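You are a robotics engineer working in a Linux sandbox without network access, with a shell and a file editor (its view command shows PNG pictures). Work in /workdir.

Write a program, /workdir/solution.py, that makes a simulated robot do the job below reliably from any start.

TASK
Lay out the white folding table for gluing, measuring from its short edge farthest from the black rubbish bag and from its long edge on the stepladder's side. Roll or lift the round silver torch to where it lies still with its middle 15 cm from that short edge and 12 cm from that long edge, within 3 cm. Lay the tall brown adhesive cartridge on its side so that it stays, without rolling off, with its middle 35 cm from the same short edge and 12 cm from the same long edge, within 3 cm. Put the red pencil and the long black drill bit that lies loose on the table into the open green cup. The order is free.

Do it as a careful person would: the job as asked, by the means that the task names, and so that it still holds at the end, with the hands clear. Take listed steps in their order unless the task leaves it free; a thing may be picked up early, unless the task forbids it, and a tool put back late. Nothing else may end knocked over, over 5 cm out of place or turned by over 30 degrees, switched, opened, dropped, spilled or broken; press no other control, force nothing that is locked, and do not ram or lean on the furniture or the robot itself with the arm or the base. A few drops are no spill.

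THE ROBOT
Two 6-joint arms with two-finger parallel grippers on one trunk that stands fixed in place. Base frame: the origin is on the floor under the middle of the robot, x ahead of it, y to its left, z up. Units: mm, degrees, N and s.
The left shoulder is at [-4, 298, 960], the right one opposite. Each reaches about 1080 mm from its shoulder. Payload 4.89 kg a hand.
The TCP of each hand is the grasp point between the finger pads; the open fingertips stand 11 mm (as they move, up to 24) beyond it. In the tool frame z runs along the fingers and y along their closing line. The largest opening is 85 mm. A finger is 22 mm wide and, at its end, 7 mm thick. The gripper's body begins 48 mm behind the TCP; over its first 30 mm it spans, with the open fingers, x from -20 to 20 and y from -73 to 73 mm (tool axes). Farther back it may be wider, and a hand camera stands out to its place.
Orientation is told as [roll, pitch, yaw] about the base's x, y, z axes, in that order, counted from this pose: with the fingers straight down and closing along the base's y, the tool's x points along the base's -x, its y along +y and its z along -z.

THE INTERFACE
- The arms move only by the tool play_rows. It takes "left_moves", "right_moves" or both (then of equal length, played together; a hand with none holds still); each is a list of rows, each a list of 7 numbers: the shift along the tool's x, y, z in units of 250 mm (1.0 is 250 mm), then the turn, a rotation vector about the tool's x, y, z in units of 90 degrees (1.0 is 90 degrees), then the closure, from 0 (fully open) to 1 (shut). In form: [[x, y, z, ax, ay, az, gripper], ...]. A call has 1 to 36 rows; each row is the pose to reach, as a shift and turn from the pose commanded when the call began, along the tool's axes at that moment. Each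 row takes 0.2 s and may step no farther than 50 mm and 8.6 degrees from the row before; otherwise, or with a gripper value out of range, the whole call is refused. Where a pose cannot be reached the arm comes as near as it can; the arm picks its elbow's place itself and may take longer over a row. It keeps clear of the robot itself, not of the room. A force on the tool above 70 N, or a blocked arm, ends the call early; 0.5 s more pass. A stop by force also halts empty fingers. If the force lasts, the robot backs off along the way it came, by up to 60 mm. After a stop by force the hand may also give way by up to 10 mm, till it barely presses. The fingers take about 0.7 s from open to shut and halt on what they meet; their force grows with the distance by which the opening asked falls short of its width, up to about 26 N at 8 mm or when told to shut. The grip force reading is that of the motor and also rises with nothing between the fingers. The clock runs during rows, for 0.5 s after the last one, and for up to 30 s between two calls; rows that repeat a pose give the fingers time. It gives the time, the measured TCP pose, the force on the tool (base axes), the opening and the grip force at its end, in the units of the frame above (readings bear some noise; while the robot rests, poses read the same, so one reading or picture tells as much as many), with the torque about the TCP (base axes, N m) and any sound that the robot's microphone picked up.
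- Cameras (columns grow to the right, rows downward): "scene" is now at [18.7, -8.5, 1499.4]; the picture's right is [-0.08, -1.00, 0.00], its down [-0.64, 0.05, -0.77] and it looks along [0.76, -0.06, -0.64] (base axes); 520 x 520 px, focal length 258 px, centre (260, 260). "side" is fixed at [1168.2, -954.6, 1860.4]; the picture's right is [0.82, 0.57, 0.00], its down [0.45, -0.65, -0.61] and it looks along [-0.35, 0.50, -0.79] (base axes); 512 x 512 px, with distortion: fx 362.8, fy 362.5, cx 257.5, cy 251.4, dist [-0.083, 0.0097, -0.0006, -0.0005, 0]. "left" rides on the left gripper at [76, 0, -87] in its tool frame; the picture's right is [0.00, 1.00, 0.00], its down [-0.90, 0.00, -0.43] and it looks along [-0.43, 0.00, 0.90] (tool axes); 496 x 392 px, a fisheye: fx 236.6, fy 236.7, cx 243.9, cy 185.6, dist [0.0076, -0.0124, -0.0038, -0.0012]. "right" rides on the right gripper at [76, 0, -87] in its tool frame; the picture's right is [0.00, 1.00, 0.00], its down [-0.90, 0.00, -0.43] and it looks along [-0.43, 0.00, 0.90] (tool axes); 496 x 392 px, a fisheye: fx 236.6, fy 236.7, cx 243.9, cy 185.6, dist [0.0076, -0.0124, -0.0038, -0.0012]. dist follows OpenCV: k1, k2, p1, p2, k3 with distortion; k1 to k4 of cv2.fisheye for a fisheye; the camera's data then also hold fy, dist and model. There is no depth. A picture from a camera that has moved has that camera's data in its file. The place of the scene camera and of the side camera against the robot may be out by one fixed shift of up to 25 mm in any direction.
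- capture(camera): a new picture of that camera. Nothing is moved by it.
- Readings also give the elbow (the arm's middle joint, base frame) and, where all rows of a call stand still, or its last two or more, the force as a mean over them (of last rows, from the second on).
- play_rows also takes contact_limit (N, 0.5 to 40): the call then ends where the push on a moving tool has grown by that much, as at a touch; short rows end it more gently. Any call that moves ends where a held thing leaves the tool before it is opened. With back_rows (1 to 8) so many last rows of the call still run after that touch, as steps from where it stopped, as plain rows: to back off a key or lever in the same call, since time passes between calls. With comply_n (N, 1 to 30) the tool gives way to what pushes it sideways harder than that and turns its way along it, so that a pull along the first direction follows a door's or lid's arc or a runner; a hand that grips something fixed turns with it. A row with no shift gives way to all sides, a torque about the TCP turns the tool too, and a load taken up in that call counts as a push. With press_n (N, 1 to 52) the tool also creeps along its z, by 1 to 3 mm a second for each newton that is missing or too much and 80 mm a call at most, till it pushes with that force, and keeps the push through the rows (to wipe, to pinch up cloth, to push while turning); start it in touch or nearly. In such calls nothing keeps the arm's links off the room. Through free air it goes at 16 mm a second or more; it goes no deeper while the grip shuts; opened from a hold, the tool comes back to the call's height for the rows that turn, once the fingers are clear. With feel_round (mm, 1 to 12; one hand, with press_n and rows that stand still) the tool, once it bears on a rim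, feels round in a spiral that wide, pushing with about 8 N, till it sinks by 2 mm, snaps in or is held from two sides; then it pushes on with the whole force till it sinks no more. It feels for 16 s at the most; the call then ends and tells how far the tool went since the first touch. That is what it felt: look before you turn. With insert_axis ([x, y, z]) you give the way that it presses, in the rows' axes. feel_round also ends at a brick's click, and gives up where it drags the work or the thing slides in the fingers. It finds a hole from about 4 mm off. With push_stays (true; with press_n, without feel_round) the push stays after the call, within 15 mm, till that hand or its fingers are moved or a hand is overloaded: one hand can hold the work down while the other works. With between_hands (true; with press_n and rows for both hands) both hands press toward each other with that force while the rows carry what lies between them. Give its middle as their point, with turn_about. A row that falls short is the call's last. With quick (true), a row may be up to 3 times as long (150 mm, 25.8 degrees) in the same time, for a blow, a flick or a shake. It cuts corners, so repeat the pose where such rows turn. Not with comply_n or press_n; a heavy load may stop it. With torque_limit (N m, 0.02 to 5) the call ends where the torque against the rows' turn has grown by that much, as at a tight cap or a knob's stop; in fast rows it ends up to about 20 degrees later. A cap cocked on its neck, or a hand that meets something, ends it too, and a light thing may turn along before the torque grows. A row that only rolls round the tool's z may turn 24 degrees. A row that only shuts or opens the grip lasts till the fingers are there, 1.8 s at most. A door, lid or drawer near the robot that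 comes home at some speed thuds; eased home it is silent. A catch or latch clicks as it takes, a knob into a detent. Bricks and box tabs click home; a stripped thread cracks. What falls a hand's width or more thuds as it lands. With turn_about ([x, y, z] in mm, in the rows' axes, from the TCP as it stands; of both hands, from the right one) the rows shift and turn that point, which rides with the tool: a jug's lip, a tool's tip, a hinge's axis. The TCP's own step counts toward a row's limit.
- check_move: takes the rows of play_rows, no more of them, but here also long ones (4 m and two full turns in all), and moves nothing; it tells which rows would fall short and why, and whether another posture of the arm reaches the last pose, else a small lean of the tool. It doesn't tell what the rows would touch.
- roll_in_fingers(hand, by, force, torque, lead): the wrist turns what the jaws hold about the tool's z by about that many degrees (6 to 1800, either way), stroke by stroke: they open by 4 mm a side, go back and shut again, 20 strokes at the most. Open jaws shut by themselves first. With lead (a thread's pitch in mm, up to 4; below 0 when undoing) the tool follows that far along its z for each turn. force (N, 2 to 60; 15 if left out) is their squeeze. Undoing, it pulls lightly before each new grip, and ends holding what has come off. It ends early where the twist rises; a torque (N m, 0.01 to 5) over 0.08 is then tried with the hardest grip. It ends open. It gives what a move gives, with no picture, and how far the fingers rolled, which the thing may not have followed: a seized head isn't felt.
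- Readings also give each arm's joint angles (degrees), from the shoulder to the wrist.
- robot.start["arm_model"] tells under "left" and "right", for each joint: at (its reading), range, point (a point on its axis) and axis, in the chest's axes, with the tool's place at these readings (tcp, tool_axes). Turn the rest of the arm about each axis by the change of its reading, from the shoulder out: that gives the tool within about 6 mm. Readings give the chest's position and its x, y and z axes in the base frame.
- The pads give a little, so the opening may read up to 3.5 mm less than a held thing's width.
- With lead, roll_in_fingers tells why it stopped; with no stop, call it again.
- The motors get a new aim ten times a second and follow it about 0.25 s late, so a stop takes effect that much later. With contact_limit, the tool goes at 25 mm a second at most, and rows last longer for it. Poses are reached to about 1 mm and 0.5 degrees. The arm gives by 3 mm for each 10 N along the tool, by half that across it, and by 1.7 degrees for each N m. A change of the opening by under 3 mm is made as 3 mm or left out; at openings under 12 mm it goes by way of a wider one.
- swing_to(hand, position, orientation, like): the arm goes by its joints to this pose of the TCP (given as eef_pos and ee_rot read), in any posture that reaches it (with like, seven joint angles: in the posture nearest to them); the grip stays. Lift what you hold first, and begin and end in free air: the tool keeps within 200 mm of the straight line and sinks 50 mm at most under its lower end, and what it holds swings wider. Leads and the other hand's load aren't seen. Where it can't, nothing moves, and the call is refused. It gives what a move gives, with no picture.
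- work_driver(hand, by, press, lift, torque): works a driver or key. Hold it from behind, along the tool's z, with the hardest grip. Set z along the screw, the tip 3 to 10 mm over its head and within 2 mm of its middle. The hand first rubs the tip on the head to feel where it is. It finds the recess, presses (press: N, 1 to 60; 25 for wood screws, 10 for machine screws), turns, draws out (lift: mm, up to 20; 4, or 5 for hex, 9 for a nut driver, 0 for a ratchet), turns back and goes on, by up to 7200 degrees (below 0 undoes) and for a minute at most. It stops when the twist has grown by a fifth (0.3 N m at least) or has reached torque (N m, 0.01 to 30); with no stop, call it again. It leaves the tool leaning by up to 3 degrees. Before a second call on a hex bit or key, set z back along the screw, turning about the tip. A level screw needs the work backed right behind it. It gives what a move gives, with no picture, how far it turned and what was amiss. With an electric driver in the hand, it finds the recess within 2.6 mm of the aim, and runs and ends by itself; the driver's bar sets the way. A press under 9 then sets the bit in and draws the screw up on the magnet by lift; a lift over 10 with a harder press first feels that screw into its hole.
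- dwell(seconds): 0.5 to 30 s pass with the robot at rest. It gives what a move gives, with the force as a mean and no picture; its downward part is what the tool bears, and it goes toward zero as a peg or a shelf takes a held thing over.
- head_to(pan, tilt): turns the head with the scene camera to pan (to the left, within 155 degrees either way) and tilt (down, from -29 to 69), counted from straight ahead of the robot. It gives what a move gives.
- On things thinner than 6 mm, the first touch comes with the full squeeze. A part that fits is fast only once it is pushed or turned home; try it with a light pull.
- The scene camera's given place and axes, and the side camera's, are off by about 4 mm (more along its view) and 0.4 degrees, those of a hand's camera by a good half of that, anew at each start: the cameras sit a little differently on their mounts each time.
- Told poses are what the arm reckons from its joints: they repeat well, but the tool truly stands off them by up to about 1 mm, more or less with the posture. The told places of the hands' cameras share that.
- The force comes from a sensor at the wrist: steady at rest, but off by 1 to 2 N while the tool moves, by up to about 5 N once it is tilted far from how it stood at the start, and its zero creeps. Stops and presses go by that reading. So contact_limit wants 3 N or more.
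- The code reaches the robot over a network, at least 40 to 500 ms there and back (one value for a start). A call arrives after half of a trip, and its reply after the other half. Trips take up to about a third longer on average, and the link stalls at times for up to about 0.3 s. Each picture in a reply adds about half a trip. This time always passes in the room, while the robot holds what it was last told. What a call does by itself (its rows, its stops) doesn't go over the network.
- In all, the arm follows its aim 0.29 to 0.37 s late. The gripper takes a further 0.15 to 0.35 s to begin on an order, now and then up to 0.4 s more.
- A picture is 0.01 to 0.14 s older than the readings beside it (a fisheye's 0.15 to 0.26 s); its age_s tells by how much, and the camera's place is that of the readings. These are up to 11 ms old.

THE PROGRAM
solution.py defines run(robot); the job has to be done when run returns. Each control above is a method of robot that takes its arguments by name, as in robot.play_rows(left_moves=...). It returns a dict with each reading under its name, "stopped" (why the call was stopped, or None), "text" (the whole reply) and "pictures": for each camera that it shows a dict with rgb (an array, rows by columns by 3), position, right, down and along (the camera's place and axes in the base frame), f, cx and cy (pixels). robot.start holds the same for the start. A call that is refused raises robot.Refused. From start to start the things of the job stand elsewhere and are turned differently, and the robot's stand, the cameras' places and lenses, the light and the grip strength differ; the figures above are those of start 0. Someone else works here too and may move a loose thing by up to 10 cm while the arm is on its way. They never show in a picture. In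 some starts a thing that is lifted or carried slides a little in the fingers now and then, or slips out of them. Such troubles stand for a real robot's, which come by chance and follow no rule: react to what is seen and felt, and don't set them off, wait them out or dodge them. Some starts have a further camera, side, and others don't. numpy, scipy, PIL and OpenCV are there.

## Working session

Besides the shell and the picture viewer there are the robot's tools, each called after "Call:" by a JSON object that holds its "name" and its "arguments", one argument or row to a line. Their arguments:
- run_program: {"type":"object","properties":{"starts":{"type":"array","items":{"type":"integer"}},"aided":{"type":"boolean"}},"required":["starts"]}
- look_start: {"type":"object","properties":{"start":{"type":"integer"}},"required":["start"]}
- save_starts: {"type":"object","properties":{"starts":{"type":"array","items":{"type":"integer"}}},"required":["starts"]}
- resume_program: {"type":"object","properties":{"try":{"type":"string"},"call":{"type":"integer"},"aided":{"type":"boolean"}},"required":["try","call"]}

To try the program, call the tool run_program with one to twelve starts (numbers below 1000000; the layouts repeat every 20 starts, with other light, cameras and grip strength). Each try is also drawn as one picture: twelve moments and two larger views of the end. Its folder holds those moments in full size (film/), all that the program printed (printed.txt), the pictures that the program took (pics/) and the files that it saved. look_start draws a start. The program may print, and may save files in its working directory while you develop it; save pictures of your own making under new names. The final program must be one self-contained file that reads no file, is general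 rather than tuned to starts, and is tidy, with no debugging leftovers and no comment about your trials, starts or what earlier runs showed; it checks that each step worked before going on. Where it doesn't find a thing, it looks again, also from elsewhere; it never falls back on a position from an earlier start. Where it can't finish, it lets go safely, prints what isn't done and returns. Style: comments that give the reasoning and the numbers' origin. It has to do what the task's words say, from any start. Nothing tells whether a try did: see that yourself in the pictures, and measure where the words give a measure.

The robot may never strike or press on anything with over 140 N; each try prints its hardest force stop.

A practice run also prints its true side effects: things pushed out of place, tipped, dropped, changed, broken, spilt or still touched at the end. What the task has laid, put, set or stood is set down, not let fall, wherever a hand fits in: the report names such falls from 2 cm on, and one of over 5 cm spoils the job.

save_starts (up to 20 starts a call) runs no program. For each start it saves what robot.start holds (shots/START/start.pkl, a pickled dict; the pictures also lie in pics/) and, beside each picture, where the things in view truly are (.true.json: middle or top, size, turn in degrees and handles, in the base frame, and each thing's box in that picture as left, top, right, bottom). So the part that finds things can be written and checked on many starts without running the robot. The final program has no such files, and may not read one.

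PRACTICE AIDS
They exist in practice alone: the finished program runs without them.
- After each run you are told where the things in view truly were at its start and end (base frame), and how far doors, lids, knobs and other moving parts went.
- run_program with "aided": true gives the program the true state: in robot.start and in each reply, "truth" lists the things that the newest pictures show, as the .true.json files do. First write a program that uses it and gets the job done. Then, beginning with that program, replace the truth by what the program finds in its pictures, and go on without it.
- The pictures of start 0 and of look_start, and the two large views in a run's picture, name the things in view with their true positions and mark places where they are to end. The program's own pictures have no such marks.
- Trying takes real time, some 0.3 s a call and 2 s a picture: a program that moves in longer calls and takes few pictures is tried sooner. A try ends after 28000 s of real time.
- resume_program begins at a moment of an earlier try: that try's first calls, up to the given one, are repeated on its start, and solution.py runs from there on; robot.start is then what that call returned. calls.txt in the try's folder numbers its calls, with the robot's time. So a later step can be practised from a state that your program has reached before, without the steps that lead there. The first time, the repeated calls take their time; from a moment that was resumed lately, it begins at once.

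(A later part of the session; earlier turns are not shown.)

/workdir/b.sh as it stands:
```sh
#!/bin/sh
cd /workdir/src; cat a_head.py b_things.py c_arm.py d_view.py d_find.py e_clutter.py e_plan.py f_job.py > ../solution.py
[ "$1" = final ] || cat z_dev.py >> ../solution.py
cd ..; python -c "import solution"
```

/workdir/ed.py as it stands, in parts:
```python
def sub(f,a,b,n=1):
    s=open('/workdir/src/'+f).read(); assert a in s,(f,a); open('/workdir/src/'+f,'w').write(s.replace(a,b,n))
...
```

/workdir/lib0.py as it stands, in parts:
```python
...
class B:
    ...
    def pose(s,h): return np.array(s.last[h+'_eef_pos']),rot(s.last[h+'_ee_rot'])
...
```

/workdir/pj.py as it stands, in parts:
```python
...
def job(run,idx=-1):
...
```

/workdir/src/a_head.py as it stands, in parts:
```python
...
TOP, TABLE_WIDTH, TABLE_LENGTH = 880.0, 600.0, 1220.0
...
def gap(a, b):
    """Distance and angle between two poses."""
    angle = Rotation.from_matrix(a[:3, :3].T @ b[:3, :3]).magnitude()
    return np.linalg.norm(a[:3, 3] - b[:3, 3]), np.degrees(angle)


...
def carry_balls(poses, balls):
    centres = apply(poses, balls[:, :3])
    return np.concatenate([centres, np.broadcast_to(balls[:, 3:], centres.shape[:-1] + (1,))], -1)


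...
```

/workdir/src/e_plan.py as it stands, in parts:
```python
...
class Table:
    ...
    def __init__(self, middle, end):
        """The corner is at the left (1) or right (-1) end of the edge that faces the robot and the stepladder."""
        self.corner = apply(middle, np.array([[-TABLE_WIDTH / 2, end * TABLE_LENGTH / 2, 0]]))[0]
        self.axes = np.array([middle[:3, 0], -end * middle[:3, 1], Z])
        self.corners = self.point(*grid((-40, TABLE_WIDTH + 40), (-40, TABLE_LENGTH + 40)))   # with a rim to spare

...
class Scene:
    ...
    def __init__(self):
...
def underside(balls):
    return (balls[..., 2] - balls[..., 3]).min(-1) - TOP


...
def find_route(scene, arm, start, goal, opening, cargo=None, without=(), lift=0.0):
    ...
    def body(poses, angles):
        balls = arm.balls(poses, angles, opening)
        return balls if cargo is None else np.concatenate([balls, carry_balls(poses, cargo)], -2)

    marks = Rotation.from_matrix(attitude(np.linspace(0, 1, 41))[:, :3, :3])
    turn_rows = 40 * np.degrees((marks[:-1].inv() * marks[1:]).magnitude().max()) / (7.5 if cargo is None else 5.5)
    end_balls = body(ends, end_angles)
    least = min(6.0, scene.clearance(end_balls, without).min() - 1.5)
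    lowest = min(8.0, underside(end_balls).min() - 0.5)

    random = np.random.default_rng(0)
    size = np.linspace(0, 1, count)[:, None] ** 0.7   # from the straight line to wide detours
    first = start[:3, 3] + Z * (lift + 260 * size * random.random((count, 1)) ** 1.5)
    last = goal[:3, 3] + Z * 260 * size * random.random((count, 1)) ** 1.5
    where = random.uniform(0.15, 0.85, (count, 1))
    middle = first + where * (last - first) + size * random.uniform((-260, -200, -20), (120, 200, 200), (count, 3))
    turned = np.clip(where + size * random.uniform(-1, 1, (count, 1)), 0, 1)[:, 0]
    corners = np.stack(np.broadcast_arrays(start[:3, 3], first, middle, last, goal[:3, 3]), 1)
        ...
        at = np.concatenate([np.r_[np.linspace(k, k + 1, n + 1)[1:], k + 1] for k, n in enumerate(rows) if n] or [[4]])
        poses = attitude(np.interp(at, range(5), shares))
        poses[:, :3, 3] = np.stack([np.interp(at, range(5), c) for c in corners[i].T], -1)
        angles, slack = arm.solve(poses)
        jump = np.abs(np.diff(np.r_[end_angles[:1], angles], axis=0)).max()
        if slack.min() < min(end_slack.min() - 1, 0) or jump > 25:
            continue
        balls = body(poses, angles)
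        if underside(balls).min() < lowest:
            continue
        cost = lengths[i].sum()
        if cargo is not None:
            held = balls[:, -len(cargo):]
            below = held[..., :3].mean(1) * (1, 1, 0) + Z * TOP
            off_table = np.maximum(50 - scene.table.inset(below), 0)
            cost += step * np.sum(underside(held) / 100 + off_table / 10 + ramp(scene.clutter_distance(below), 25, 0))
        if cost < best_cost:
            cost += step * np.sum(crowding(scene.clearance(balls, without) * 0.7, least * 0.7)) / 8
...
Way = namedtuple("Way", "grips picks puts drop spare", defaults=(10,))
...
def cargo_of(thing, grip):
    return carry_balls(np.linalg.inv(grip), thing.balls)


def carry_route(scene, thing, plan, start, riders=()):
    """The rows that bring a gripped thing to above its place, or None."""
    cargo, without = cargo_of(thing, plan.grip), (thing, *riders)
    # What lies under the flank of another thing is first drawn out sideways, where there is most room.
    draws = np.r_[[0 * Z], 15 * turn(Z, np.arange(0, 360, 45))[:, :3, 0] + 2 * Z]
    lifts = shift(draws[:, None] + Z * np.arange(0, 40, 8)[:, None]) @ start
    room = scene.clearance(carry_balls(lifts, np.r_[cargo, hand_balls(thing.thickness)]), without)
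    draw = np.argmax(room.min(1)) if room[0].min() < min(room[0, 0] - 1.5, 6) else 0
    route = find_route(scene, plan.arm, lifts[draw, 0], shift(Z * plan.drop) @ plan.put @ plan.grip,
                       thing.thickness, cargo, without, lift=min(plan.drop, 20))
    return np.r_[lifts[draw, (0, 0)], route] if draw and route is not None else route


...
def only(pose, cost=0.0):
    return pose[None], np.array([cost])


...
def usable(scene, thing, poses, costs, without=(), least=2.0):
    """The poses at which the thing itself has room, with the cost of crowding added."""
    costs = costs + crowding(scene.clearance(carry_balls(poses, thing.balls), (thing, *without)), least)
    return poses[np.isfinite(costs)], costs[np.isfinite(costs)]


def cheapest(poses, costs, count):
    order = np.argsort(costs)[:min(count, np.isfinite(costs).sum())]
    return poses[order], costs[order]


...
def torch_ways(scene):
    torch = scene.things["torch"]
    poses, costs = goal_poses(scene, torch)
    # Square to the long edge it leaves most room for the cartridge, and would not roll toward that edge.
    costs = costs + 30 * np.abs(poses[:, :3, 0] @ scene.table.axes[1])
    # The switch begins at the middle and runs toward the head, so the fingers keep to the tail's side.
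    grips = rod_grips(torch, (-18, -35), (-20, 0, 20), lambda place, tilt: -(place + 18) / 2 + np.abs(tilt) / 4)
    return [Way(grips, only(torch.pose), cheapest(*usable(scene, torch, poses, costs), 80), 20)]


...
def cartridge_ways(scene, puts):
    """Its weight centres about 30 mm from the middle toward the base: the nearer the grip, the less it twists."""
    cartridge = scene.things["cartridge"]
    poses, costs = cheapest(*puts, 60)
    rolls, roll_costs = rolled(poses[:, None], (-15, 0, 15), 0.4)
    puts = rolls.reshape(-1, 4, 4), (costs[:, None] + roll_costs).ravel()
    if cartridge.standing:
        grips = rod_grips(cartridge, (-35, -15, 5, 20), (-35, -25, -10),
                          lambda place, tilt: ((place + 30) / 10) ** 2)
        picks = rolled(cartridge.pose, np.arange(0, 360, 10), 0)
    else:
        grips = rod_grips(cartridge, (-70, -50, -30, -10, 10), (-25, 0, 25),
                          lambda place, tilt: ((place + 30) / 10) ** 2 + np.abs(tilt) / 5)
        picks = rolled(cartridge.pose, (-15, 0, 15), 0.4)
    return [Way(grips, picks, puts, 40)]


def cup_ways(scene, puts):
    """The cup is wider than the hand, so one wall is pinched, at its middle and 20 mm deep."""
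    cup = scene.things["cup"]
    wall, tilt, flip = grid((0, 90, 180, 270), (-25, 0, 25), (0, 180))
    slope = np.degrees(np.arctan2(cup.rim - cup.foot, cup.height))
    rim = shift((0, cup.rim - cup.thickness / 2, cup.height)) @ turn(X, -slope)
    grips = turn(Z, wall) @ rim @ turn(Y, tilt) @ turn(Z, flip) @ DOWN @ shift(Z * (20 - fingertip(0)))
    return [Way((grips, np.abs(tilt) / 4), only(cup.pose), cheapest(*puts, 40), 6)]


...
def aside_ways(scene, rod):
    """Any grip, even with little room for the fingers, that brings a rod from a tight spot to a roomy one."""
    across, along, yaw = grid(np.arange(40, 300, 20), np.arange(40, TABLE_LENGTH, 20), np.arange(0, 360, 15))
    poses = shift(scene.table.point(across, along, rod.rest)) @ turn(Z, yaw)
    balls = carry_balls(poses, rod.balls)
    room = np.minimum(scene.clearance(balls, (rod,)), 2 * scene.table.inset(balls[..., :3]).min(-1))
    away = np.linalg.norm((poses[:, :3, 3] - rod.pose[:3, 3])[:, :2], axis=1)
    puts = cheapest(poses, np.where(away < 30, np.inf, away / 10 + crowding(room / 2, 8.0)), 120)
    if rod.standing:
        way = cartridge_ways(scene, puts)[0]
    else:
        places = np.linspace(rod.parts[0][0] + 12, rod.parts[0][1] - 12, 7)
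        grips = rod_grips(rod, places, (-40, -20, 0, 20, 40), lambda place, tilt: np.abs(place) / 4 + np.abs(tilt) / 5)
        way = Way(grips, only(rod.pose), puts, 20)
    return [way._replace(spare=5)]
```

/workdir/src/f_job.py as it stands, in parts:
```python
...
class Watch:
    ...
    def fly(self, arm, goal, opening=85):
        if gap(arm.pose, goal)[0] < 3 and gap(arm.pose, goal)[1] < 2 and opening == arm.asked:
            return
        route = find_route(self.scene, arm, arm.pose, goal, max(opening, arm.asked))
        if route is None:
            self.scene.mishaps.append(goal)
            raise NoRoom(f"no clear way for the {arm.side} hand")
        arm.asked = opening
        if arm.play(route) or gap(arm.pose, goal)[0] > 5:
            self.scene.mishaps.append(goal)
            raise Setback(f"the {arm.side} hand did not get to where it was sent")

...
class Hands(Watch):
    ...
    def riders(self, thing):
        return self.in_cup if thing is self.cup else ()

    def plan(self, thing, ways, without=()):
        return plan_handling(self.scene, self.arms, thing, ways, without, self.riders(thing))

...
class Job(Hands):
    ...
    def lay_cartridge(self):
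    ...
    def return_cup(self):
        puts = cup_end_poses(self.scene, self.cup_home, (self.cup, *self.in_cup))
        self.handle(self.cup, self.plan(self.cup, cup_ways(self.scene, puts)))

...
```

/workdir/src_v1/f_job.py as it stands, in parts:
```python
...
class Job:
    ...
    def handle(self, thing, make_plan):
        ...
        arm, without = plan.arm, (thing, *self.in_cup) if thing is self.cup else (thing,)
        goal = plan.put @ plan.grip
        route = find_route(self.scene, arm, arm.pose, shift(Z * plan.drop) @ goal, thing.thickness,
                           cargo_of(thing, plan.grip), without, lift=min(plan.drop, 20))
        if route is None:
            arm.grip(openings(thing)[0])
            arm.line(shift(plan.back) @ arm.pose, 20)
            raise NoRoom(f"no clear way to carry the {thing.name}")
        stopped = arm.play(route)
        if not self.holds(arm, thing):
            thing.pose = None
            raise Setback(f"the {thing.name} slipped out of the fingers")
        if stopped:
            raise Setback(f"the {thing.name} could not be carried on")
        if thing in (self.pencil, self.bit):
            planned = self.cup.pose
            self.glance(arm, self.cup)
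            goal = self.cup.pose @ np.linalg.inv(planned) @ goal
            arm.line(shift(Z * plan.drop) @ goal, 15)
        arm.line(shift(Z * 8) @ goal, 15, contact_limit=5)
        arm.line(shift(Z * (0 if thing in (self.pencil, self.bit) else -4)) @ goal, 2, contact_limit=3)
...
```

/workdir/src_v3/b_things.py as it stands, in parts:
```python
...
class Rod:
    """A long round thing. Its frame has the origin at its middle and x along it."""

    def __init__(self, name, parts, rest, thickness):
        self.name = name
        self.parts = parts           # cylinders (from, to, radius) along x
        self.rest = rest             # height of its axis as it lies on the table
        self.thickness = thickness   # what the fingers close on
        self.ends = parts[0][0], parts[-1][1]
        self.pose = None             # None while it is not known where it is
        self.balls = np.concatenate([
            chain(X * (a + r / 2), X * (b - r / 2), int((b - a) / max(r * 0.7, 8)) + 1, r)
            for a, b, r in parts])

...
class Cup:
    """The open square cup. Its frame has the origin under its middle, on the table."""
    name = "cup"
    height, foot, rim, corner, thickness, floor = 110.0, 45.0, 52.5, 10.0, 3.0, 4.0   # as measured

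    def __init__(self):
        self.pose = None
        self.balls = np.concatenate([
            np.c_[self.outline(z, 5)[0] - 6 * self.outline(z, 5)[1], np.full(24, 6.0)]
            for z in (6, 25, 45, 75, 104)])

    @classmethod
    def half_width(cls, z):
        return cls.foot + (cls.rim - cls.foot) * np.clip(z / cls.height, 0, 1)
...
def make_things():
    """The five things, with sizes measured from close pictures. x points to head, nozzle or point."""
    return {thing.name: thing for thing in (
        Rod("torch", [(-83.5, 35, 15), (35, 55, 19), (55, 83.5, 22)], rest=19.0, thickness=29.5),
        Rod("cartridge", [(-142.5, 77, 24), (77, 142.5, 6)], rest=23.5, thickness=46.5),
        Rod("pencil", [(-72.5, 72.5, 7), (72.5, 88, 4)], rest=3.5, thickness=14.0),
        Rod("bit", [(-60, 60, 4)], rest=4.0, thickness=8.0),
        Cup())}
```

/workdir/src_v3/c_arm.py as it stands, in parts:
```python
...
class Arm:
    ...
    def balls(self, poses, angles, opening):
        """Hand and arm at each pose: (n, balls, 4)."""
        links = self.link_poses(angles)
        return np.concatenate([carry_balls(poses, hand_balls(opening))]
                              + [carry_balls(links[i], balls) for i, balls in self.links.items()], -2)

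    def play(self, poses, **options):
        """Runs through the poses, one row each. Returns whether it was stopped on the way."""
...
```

```bash
cd /workdir && python - <<'E'
from ed import *
f='b_things.py'
sub(f,'def __init__(self, name, parts, rest, thickness):','def __init__(self, name, parts, rest, thickness, lift=20.0):')
sub(f,'''        self.ends = parts''','''        self.lift = lift             # how far over the table it is carried at least
        self.ends = parts''')
sub(f,'''3.0, 4.0   # as measured
''','''3.0, 4.0   # as measured
    lift = 14.0   # held by one wall, it sags by about 5 mm
''')
sub(f,'''        Rod("cartridge", [(-142.5, 77, 24), (77, 142.5, 6)], rest=23.5, thickness=46.5),
''','''        # Long and heavy, the cartridge may dip in the grip, so it is carried higher.
        Rod("cartridge", [(-142.5, 77, 24), (77, 142.5, 6)], rest=23.5, thickness=46.5, lift=40.0),
''')
f='e_plan.py'
sub(f,'''    lowest = min(8.0, underside(end_balls).min() - 0.5)
''','''    lowest = min(max(8.0, lift - 4), underside(end_balls[1]) - 0.5)
''')
sub(f,'''        if underside(balls).min() < lowest:
''','''        if underside(balls[at >= 1]).min() < lowest:   # once up, it stays up, or it might sweep paper along
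''')
sub(f,'lift=min(plan.drop, 20))','thing.lift)')
sub(f,'cheapest(*usable(scene, torch, poses, costs), 80), 20)]','cheapest(*usable(scene, torch, poses, costs), 80), torch.lift)]')
sub(f,'return [Way(grips, picks, puts, 40)]','return [Way(grips, picks, puts, cartridge.lift)]')
sub(f,'cheapest(*puts, 40), 6)]','cheapest(*puts, 40), cup.lift)]')
sub(f,'way = Way(grips, only(rod.pose), puts, 20)','way = Way(grips, only(rod.pose), puts, rod.lift)')
f='f_job.py'
sub(f,'''        if arm.play(route) or gap(arm.pose, goal)[0] > 5:
''','''        stopped = arm.play(route)
        if not stopped and gap(arm.pose, goal)[0] > 3:   # it lags after a wide swing
            stopped = arm.play([goal])
        if stopped or gap(arm.pose, goal)[0] > 5:
''')
E
cat > rp.py <<'E'
# replay every handling's planning offline: rp.py runs...
from pj import *
for run in sys.argv[1:]:
    j,L,S=job(run,-1); out=[]
    for i,l in enumerate(L):
        if l['tag'].startswith('glance') and not L[i-1]['tag'].startswith('glance') and l['tag'].split()[1] in ('cartridge','cup'):
            n=l['tag'].split()[1]; j.in_cup=set()
            for k,p in l['poses'].items(): j.scene.things[k].pose=p
            for s in (j.pencil,j.bit):
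                if s.pose is None or s.pose[2,3]>TOP+20: j.in_cup.add(s)
            def fake(thing,plan,into_cup=False):
                if plan is None: out.append(n+' NONE'); return
                r=carry_route(j.scene,thing,plan,plan.tool,j.riders(thing)); u=underside(carry_balls(r,cargo_of(thing,plan.grip)))
                out.append('%s c%.0f n%d u%.0f-%.0f'%(thing.name[:3],plan.cost,len(r),u[2:].min(),u.max()))
            j.handle=fake
            if n=='cartridge' or j.cartridge.standing: j.lay_cartridge()
            else: j.return_cup()
    print(run[5:],' | '.join(out),flush=True)
E
R=$(ls -d runs/01[68]*/state.pkl runs/02[13]*/state.pkl| sed 's,/state.pkl,,')
(echo $R | tr ' ' '\n' | awk 'NR%2' | OMP_NUM_THREADS=1 xargs python -W ignore rp.py > /tmp/c1 2>&1 &  echo $R | tr ' ' '\n' | awk 'NR%2==0' | OMP_NUM_THREADS=1 xargs python -W ignore rp.py > /tmp/c2 2>&1; wait); cat /tmp/c1 /tmp/c2
```

```text
016_start22 car c76 n41 u39-137 | cup c8 n9 u14-14 | car c39 n29 u39-55
016_start26 cup c63 n10 u14-14 | car c119 n37 u39-69 | cup c40 n8 u14-14
016_start44 cup c70 n12 u14-14 | car c207 n40 u37-77 | cup c52 n9 u14-14
018_start32 car c94 n47 u39-157
018_start36 car c106 n51 u39-163 | cup c17 n11 u14-14 | car c42 n30 u39-54 | cup c2 n8 u14-14
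018_start38 car c60 n39 u39-71
021_start60 cup c28 n8 u14-14 | car c82 n31 u38-71 | car c94 n11 u39-63 | cup c23 n7 u14-14
021_start63 cup c61 n12 u14-27 | cup c60 n8 u14-14 | car c184 n57 u39-167 | car c183 n57 u39-167 | car c174 n9 u39-39 | cup c43 n8 u14-14
021_start69 cup c57 n9 u14-14 | cup c57 n9 u14-14 | car c80 n33 u39-49 | car c82 n11 u21-41 | car c82 n11 u21-41 | cup c18 n8 u14-14
023_start105 cup c55 n8 u14-14 | car c49 n30 u39-51 | car c77 n17 u39-85 | car c69 n18 u39-85 | car c47 n17 u39-75 | cup c12 n7 u14-14
016_start25 cup c55 n8 u14-14 | car c45 n30 u39-51 | cup c11 n7 u14-14
016_start28 car c115 n37 u39-88 | car c115 n37 u39-88
016_start49 cup c60 n13 u14-43 | car c158 n30 u39-104 | cup c18 n14 u14-53
018_start35 cup c53 n8 u14-14 | car c48 n30 u39-57 | cup c17 n7 u14-14
018_start37 car c36 n27 u39-64 | cup c7 n9 u14-14 | car c33 n29 u37-52
018_start53 cup c56 n11 u14-36 | car c82 n31 u39-77 | cup c7 n8 u14-14
021_start61 cup c14 n8 u14-14 | car c56 n31 u38-69 | car c55 n22 u39-99
021_start66 cup NONE | cup c68 n12 u14-14 | cup c68 n14 u14-15 | car c129 n43 u39-82 | car c118 n17 u39-57 | cup c43 n9 u14-14
021_start74 cup c53 n12 u14-43 | car c171 n57 u39-163 | car c99 n32 u39-65 | car c124 n16 u39-62 | cup c0 n8 u14-14
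```

```bash
cd /workdir && ./b.sh final && awk 'length>120' solution.py; python -c "import solution"; cp solution.py sol_v4.py
```

```text
(no output)
```

Call:
{"name": "run_program", "arguments": {
  "starts": [106,107,108,109,110,125]
}}

```text
start 106: the program ran to its end; ended at 617 s after 318 calls; force stops 0; side effects: none; picture: runs/024_start106/film.png
truly, at the start (base frame, mm): torch middle [747.0, 215.0, 902.0], turned 0.0 degrees; adhesive cartridge middle [917.0, -102.0, 1022.0], turned 98.0 degrees; carpenter pencil middle [738.0, -164.0, 883.0], turned -20.0 degrees; green parts cup middle [658.0, 25.0, 935.0], turned -166.0 degrees; twist drill bit middle [625.0, -410.0, 884.0], turned -86.0 degrees
truly, at the end (base frame, mm): torch middle [718.0, 261.0, 902.0], turned 0.0 degrees; folding table top [894.0, -200.0, 880.0], turned -90.0 degrees; adhesive cartridge middle [705.0, 59.0, 903.0], turned -145.0 degrees; carpenter pencil middle [650.0, -17.0, 937.0], turned 77.0 degrees; green parts cup middle [657.0, -11.0, 935.0], turned -155.0 degrees; twist drill bit middle [657.0, -11.0, 900.0], turned -110.0 degrees; impact driver middle [730.0, -550.0, 1018.0], turned 10.0 degrees; impact driver direction switch middle [741.0, -552.0, 1039.0], slid to 0.0 (shut 0.0, open 7.0); impact driver trigger middle [763.0, -544.0, 1025.0], slid to -0.0 (shut 0.0, open 8.0); impact driver chuck middle [809.0, -536.0, 1071.0], turned to 0.0 degrees (shut 0.0, open 360.0); impact driver battery middle [735.0, -549.0, 908.0], turned 10.0 degrees
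truly, parts that move: impact driver direction switch slides from 0 (shut) to 7 (open) mm: 0 at the start, 0 to 0 on the way, 0 at the end; impact driver trigger slides from 0 (shut) to 8 (open) mm: -0 at the start, -0 to -0 on the way, -0 at the end; impact driver chuck turns from 0 (shut) to 360 (open) degrees: 0 at the start, 0 to 0 on the way, 0 at the end; open hinge carton front flap turns from 0 (shut) to 120 (open) degrees: 62 at the start, 61.6 to 62 on the way, 61.6 at the end; organizer left latch turns from 0 (shut) to 60 (open) degrees: 0 at the start, 0 to 0 on the way, 0 at the end; open hinge carton right flap turns from 0 (shut) to 120 (open) degrees: 92 at the start, 92 to 92 on the way, 92 at the end; impact driver battery release catch turns from 0 (shut) to 14 (open) degrees: -0 at the start, -0 to -0 on the way, -0 at the end; organizer right latch turns from 0 (shut) to 60 (open) degrees: 0 at the start, 0 to 0 on the way, 0 at the end
Trying again: the torch slipped out of the fingers.
Trying again: the torch slipped out of the fingers.
Trying again: the cartridge is not where it was.
Trying again: the cup met something before it was down.
The table is laid out.

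start 107: the program ran to its end; ended at 645 s after 287 calls; force stops 0; side effects: none; picture: runs/024_start107/film.png
truly, at the start (base frame, mm): torch middle [759.0, 388.0, 902.0], turned 0.0 degrees; folding table top [894.0, -150.0, 880.0], turned -90.0 degrees; adhesive cartridge middle [886.0, -62.0, 1022.0], turned 78.0 degrees; carpenter pencil middle [738.0, -114.0, 883.0], turned -20.0 degrees; green parts cup middle [759.0, 43.0, 935.0], turned -145.0 degrees; twist drill bit middle [625.0, -360.0, 884.0], turned -86.0 degrees; cedar shim middle [710.0, -185.0, 884.0], turned 6.0 degrees; cedar shim middle [715.0, -225.0, 884.0], turned 9.0 degrees
truly, at the end (base frame, mm): torch middle [722.0, 315.0, 902.0], turned -1.0 degrees; folding table top [894.0, -150.0, 880.0], turned -90.0 degrees; adhesive cartridge middle [699.0, 115.0, 904.0], turned 175.0 degrees; carpenter pencil middle [789.0, 37.0, 932.0], turned 82.0 degrees; green parts cup middle [789.0, 40.0, 935.0], turned -146.0 degrees; twist drill bit middle [780.0, 56.0, 928.0], turned -146.0 degrees; impact driver middle [730.0, -500.0, 1018.0], turned 10.0 degrees; impact driver trigger middle [763.0, -494.0, 1025.0], slid to -0.0 (shut 0.0, open 8.0); impact driver chuck middle [809.0, -486.0, 1071.0], turned to 0.0 degrees (shut 0.0, open 360.0); impact driver battery middle [735.0, -499.0, 908.0], turned 10.0 degrees
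truly, parts that move: impact driver trigger slides from 0 (shut) to 8 (open) mm: -0 at the start, -0 to -0 on the way, -0 at the end; impact driver chuck turns from 0 (shut) to 360 (open) degrees: 0 at the start, 0 to 0 on the way, 0 at the end; open hinge carton front flap turns from 0 (shut) to 120 (open) degrees: 62 at the start, 61.7 to 62 on the way, 61.7 at the end; impact driver direction switch slides from 0 (shut) to 7 (open) mm: 0 at the start, 0 to 0 on the way, 0 at the end; organizer left latch turns from 0 (shut) to 60 (open) degrees: 0 at the start, 0 to 0 on the way, 0 at the end; open hinge carton right flap turns from 0 (shut) to 120 (open) degrees: 92 at the start, 92 to 92 on the way, 92 at the end; impact driver battery release catch turns from 0 (shut) to 14 (open) degrees: -0 at the start, -0 to -0 on the way, -0 at the end; organizer right latch turns from 0 (shut) to 60 (open) degrees: 0 at the start, 0 to 0 on the way, 0 at the end
Trying again: the bit is not where it was.
Trying again: the cartridge is not where it was.
Trying again: the bit is not where it was.
The table is laid out.

start 108: the program ran to its end; ended at 407 s after 207 calls; force stops 0; side effects: none; picture: runs/024_start108/film.png
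truly, at the start (base frame, mm): torch middle [787.0, 291.0, 902.0], turned 0.0 degrees; folding table top [894.0, -200.0, 880.0], turned -90.0 degrees; adhesive cartridge middle [890.0, -101.0, 1022.0], turned 75.0 degrees; carpenter pencil middle [738.0, -164.0, 883.0], turned -20.0 degrees; green parts cup middle [668.0, -33.0, 935.0], turned 101.0 degrees; twist drill bit middle [625.0, -410.0, 884.0], turned -86.0 degrees; cedar shim middle [710.0, -235.0, 884.0], turned 6.0 degrees
truly, at the end (base frame, mm): torch middle [717.0, 265.0, 902.0], turned 0.0 degrees; folding table top [894.0, -200.0, 880.0], turned -90.0 degrees; adhesive cartridge middle [701.0, 57.0, 904.0], turned 46.0 degrees; carpenter pencil middle [666.0, -77.0, 950.0], turned 57.0 degrees; green parts cup middle [667.0, -75.0, 935.0], turned 101.0 degrees; twist drill bit middle [667.0, -75.0, 900.0], turned -123.0 degrees; impact driver middle [730.0, -550.0, 1018.0], turned 10.0 degrees; impact driver trigger middle [763.0, -544.0, 1025.0], slid to -0.0 (shut 0.0, open 8.0); impact driver chuck middle [809.0, -536.0, 1071.0], turned to 0.0 degrees (shut 0.0, open 360.0); impact driver battery middle [735.0, -549.0, 908.0], turned 10.0 degrees
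truly, parts that move: impact driver trigger slides from 0 (shut) to 8 (open) mm: -0 at the start, -0 to -0 on the way, -0 at the end; impact driver chuck turns from 0 (shut) to 360 (open) degrees: 0 at the start, 0 to 0 on the way, 0 at the end; open hinge carton front flap turns from 0 (shut) to 120 (open) degrees: 62 at the start, 61.8 to 62 on the way, 61.8 at the end; impact driver direction switch slides from 0 (shut) to 7 (open) mm: 0 at the start, 0 to 0 on the way, 0 at the end; open hinge carton right flap turns from 0 (shut) to 120 (open) degrees: 92 at the start, 92 to 92 on the way, 92 at the end; impact driver battery release catch turns from 0 (shut) to 14 (open) degrees: -0 at the start, -0 to -0 on the way, -0 at the end; organizer right latch turns from 0 (shut) to 60 (open) degrees: 0 at the start, 0 to 0 on the way, 0 at the end; organizer left latch turns from 0 (shut) to 60 (open) degrees: 0 at the start, 0 to 0 on the way, 0 at the end
The table is laid out.

start 109: the program ran to its end; ended at 400 s after 231 calls; force stops 0; side effects: none; picture: runs/024_start109/film.png
truly, at the start (base frame, mm): torch middle [776.0, 374.0, 902.0], turned 0.0 degrees; folding table top [894.0, -100.0, 880.0], turned -90.0 degrees; adhesive cartridge middle [860.0, -14.0, 1022.0], turned 121.0 degrees; carpenter pencil middle [738.0, -64.0, 883.0], turned -20.0 degrees; green parts cup middle [732.0, 73.0, 935.0], turned -141.0 degrees; twist drill bit middle [625.0, -310.0, 884.0], turned -86.0 degrees; cedar shim middle [710.0, -135.0, 884.0], turned 6.0 degrees; cedar shim middle [715.0, -175.0, 884.0], turned 9.0 degrees; lid middle [880.0, -115.0, 1120.0], turned -115.0 degrees
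truly, at the end (base frame, mm): torch middle [718.0, 368.0, 902.0], turned 0.0 degrees; folding table top [894.0, -100.0, 880.0], turned -90.0 degrees; adhesive cartridge middle [702.0, 151.0, 903.0], turned -125.0 degrees; carpenter pencil middle [714.0, 48.0, 951.0], turned -86.0 degrees; green parts cup middle [713.0, 40.0, 935.0], turned -132.0 degrees; twist drill bit middle [713.0, 40.0, 900.0], turned -87.0 degrees; impact driver middle [730.0, -450.0, 1018.0], turned 10.0 degrees; impact driver direction switch middle [741.0, -452.0, 1039.0], slid to 0.0 (shut 0.0, open 7.0); impact driver trigger middle [763.0, -444.0, 1025.0], slid to -0.0 (shut 0.0, open 8.0); impact driver chuck middle [809.0, -436.0, 1071.0], turned to 0.0 degrees (shut 0.0, open 360.0); impact driver battery middle [735.0, -449.0, 908.0], turned 10.0 degrees
truly, parts that move: impact driver direction switch slides from 0 (shut) to 7 (open) mm: 0 at the start, 0 to 0 on the way, 0 at the end; impact driver trigger slides from 0 (shut) to 8 (open) mm: -0 at the start, -0 to -0 on the way, -0 at the end; impact driver chuck turns from 0 (shut) to 360 (open) degrees: 0 at the start, 0 to 0 on the way, 0 at the end; open hinge carton front flap turns from 0 (shut) to 120 (open) degrees: 62 at the start, 61.8 to 62 on the way, 61.8 at the end; organizer left latch turns from 0 (shut) to 60 (open) degrees: 0 at the start, 0 to 0 on the way, 0 at the end; open hinge carton right flap turns from 0 (shut) to 120 (open) degrees: 92 at the start, 92 to 92 on the way, 92 at the end; organizer right latch turns from 0 (shut) to 60 (open) degrees: 0 at the start, 0 to 0 on the way, 0 at the end; impact driver battery release catch turns from 0 (shut) to 14 (open) degrees: -0 at the start, -0 to -0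 on the way, -0 at the end
The table is laid out.

start 110: the program ran to its end; ended at 452 s after 229 calls; force stops 0; side effects: none; picture: runs/024_start110/film.png
truly, at the start (base frame, mm): torch middle [701.0, 250.0, 902.0], turned 0.0 degrees; folding table top [844.0, -200.0, 880.0], turned -90.0 degrees; adhesive cartridge middle [820.0, -104.0, 1022.0], turned -165.0 degrees; carpenter pencil middle [693.0, -144.0, 883.0], turned 39.0 degrees; green parts cup middle [653.0, -5.0, 935.0], turned 77.0 degrees; twist drill bit middle [575.0, -410.0, 884.0], turned -86.0 degrees; lid middle [830.0, -215.0, 1120.0], turned -115.0 degrees
truly, at the end (base frame, mm): torch middle [667.0, 264.0, 902.0], turned 0.0 degrees; folding table top [844.0, -200.0, 880.0], turned -90.0 degrees; adhesive cartridge middle [658.0, 57.0, 904.0], turned -120.0 degrees; carpenter pencil middle [637.0, -36.0, 950.0], turned 113.0 degrees; green parts cup middle [636.0, -34.0, 935.0], turned 68.0 degrees; twist drill bit middle [636.0, -34.0, 900.0], turned -67.0 degrees; impact driver middle [680.0, -550.0, 1018.0], turned 10.0 degrees; impact driver direction switch middle [691.0, -552.0, 1039.0], slid to 0.0 (shut 0.0, open 7.0); impact driver trigger middle [713.0, -544.0, 1025.0], slid to -0.0 (shut 0.0, open 8.0); impact driver chuck middle [759.0, -536.0, 1071.0], turned to 0.0 degrees (shut 0.0, open 360.0); impact driver battery middle [685.0, -549.0, 908.0], turned 10.0 degrees; plinth clip pack middle [705.0, -390.0, 896.0], turned 22.0 degrees; impact driver battery release catch middle [744.0, -539.0, 908.0], turned to -0.0 degrees (shut 0.0, open 14.0); organizer right latch middle [802.0, -470.0, 957.0], turned to 0.0 degrees (shut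 0.0, open 60.0)
truly, parts that move: impact driver direction switch slides from 0 (shut) to 7 (open) mm: 0 at the start, 0 to 0 on the way, 0 at the end; impact driver trigger slides from 0 (shut) to 8 (open) mm: -0 at the start, -0 to -0 on the way, -0 at the end; impact driver chuck turns from 0 (shut) to 360 (open) degrees: 0 at the start, 0 to 0 on the way, 0 at the end; impact driver battery release catch turns from 0 (shut) to 14 (open) degrees: -0 at the start, -0 to -0 on the way, -0 at the end; organizer right latch turns from 0 (shut) to 60 (open) degrees: 0 at the start, 0 to 0 on the way, 0 at the end; open hinge carton front flap turns from 0 (shut) to 120 (open) degrees: 62 at the start, 61.8 to 62 on the way, 61.8 at the end; open hinge carton right flap turns from 0 (shut) to 120 (open) degrees: 92 at the start, 92 to 92 on the way, 92 at the end; organizer left latch turns from 0 (shut) to 60 (open) degrees: 0 at the start, 0 to 0 on the way, 0 at the end
The table is laid out.

start 125: the program ran to its end; ended at 491 s after 262 calls; force stops 0; side effects: none; picture: runs/024_start125/film.png
truly, at the start (base frame, mm): torch middle [754.0, 258.0, 902.0], turned 0.0 degrees; folding table top [894.0, -200.0, 880.0], turned -90.0 degrees; adhesive cartridge middle [918.0, -114.0, 1022.0], turned 88.0 degrees; carpenter pencil middle [690.0, -177.0, 883.0], turned 3.0 degrees; green parts cup middle [689.0, -14.0, 935.0], turned 86.0 degrees; twist drill bit middle [625.0, -410.0, 884.0], turned -86.0 degrees; lid middle [880.0, -215.0, 1120.0], turned -115.0 degrees; cedar shim middle [710.0, -235.0, 884.0], turned 6.0 degrees; cedar shim middle [715.0, -275.0, 884.0], turned 9.0 degrees; impact driver middle [730.0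, -550.0, 1018.0], turned 10.0 degrees; impact driver direction switch middle [741.0, -552.0, 1039.0], slid to 0.0 (shut 0.0, open 7.0); impact driver trigger middle [763.0, -544.0, 1025.0], slid to -0.0 (shut 0.0, open 8.0); plinth clip pack middle [755.0, -390.0, 896.0], turned 22.0 degrees; impact driver chuck middle [809.0, -536.0, 1071.0], turned to 0.0 degrees (shut 0.0, open 360.0)
truly, at the end (base frame, mm): torch middle [716.0, 257.0, 902.0], turned -170.0 degrees; folding table top [894.0, -200.0, 880.0], turned -90.0 degrees; adhesive cartridge middle [700.0, 55.0, 903.0], turned 60.0 degrees; carpenter pencil middle [679.0, -52.0, 939.0], turned 135.0 degrees; green parts cup middle [678.0, -39.0, 935.0], turned 84.0 degrees; twist drill bit middle [678.0, -39.0, 900.0], turned -51.0 degrees; impact driver middle [730.0, -550.0, 1018.0], turned 10.0 degrees; impact driver trigger middle [763.0, -544.0, 1025.0], slid to -0.0 (shut 0.0, open 8.0); impact driver chuck middle [809.0, -536.0, 1071.0], turned to 0.0 degrees (shut 0.0, open 360.0); impact driver battery middle [735.0, -549.0, 908.0], turned 10.0 degrees
truly, parts that move: impact driver direction switch slides from 0 (shut) to 7 (open) mm: 0 at the start, 0 to 0 on the way, 0 at the end; impact driver trigger slides from 0 (shut) to 8 (open) mm: -0 at the start, -0 to -0 on the way, -0 at the end; impact driver chuck turns from 0 (shut) to 360 (open) degrees: 0 at the start, 0 to 0 on the way, 0 at the end; open hinge carton front flap turns from 0 (shut) to 120 (open) degrees: 62 at the start, 61.7 to 62 on the way, 61.7 at the end; open hinge carton right flap turns from 0 (shut) to 120 (open) degrees: 92 at the start, 92 to 92 on the way, 92 at the end; impact driver battery release catch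 turns from 0 (shut) to 14 (open) degrees: -0 at the start, -0 to -0 on the way, -0 at the end; organizer right latch turns from 0 (shut) to 60 (open) degrees: 0 at the start, 0 to 0 on the way, 0 at the end; organizer left latch turns from 0 (shut) to 60 (open) degrees: 0 at the start, 0 to 0 on the way, 0 at the end
Trying again: the torch met something before it was down.
Trying again: the bit is not where it was.
The table is laid out.
```

```bash
cd /workdir && sed -n 95,135p runs/024_start125/calls.txt | awk '{printf "%s %s %s; ",$1,$2,substr($4,1,1)}'; echo; ls runs/024_start125/pics | grep png | sed -n 48,66p | tr '\n' ' '; echo; ls runs/024_start106/pics | grep png | tail -48 | tr '\n' ' '; echo; tail -100 runs/024_start106/calls.txt | awk '{printf "%s %s %s; ",$1,$2,substr($4,1,1)}'; cat runs/024_start125/pics/109_left.json 2>/dev/null | head -c 600
```

```text
95 133.5 p; 96 135.8 p; 97 136.9 p; 98 138.1 p; 99 139.3 p; 100 141.4 p; 101 142.7 p; 102 143.9 p; 103 145.9 p; 104 148.3 p; 105 150.9 p; 106 151.1 c; 107 153.4 p; 108 153.7 c; 109 156.8 p; 110 157.0 c; 111 161.8 p; 112 161.9 c; 113 164.9 p; 114 165.1 c; 115 168.1 p; 116 168.2 c; 117 170.4 p; 118 178.7 p; 119 180.7 p; 120 182.1 p; 121 184.2 p; 122 186.0 p; 123 187.9 p; 124 191.2 p; 125 191.6 c; 126 193.9 p; 127 194.1 c; 128 196.4 p; 129 196.6 c; 130 206.0 p; 131 210.4 p; 132 210.6 c; 133 213.6 p; 134 213.7 c; 135 215.5 p; 
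106_left.png 109_left.png 111_left.png 125_left.png 128_left.png 130_left.png 133_left.png 135_left.png 137_left.png 149_left.png 151_left.png 153_left.png 157_right.png 159_right.png 163_right.png 165_right.png 167_right.png 171_right.png 173_right.png 
211_left.png 213_left.png 215_left.png 218_left.png 220_left.png 222_left.png 231_left.png 233_left.png 235_left.png 239_left.png 241_left.png 243_left.png 249_right.png 251_right.png 253_right.png 258_left.png 260_left.png 262_left.png 271_left.png 273_left.png 275_left.png 279_right.png 281_right.png 283_right.png 292_right.png 294_right.png 296_right.png 298_right.png 300_right.png 302_right.png 315_right.png 317_right.png 319_right.png 324_left.png 326_left.png 328_left.png 337_left.png 339_left.png 341_left.png 343_left.png 345_left.png 347_left.png 349_left.png 351_left.png 353_left.png 355_left.png 357_left.png 360_left.png 
219 418.7 p; 220 419.7 p; 221 419.8 c; 222 423.0 p; 223 423.2 c; 224 426.3 p; 225 426.5 c; 226 429.3 p; 227 437.2 p; 228 439.5 p; 229 441.2 p; 230 443.1 p; 231 445.1 p; 232 448.5 p; 233 448.7 c; 234 450.9 p; 235 451.1 c; 236 453.4 p; 237 453.6 c; 238 463.9 p; 239 469.4 p; 240 469.5 c; 241 472.4 p; 242 472.6 c; 243 475.6 p; 244 475.8 c; 245 477.9 p; 246 480.8 p; 247 483.1 p; 248 485.2 p; 249 487.4 p; 250 489.4 p; 251 492.5 p; 252 492.6 c; 253 496.0 p; 254 496.1 c; 255 498.5 p; 256 498.6 c; 257 506.8 p; 258 506.9 c; 259 509.9 p; 260 510.0 c; 261 513.0 p; 262 513.1 c; 263 515.3 p; 264 519.8 p; 265 521.0 p; 266 522.1 p; 267 523.4 p; 268 526.0 p; 269 527.1 p; 270 528.3 p; 271 530.2 p; 272 532.6 p; 273 535.0 p; 274 535.2 c; 275 537.5 p; 276 537.7 c; 277 540.1 p; 278 540.2 c; 279 547.6 p; 280 553.0 p; 281 554.2 p; 282 554.4 c; 283 557.3 p; 284 557.5 c; 285 560.5 p; 286 560.6 c; 287 562.6 p; 288 566.9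 p; 289 568.2 p; 290 570.1 p; 291 571.7 p; 292 573.9 p; 293 576.7 p; 294 576.9 c; 295 579.4 p; 296 579.5 c; 297 581.9 p; 298 582.0 c; 299 585.7 p; 300 585.9 c; 301 588.2 p; 302 588.4 c; 303 590.9 p; 304 591.1 c; 305 594.1 p; 306 594.2 c; 307 596.6 p; 308 596.7 c; 309 599.1 p; 310 599.3 c; 311 603.9 p; 312 604.0 c; 313 606.5 p; 314 606.6 c; 315 609.0 p; 316 609.1 c; 317 615.7 p; 318 617.3 p; {"position": [657.8, 252.8, 1040.9], "right": [-0.0445, 0.999, 0.0044], "down": [0.8999, 0.0382, 0.4343], "along": [0.4337, 0.0232, -0.9008], "f": 236.6, "cx": 243.9, "cy": 185.6, "fy": 236.7, "dist": [0.0076, -0.0124, -0.0038, -0.0012], "model": "fisheye", "age_s": 0.167}
```

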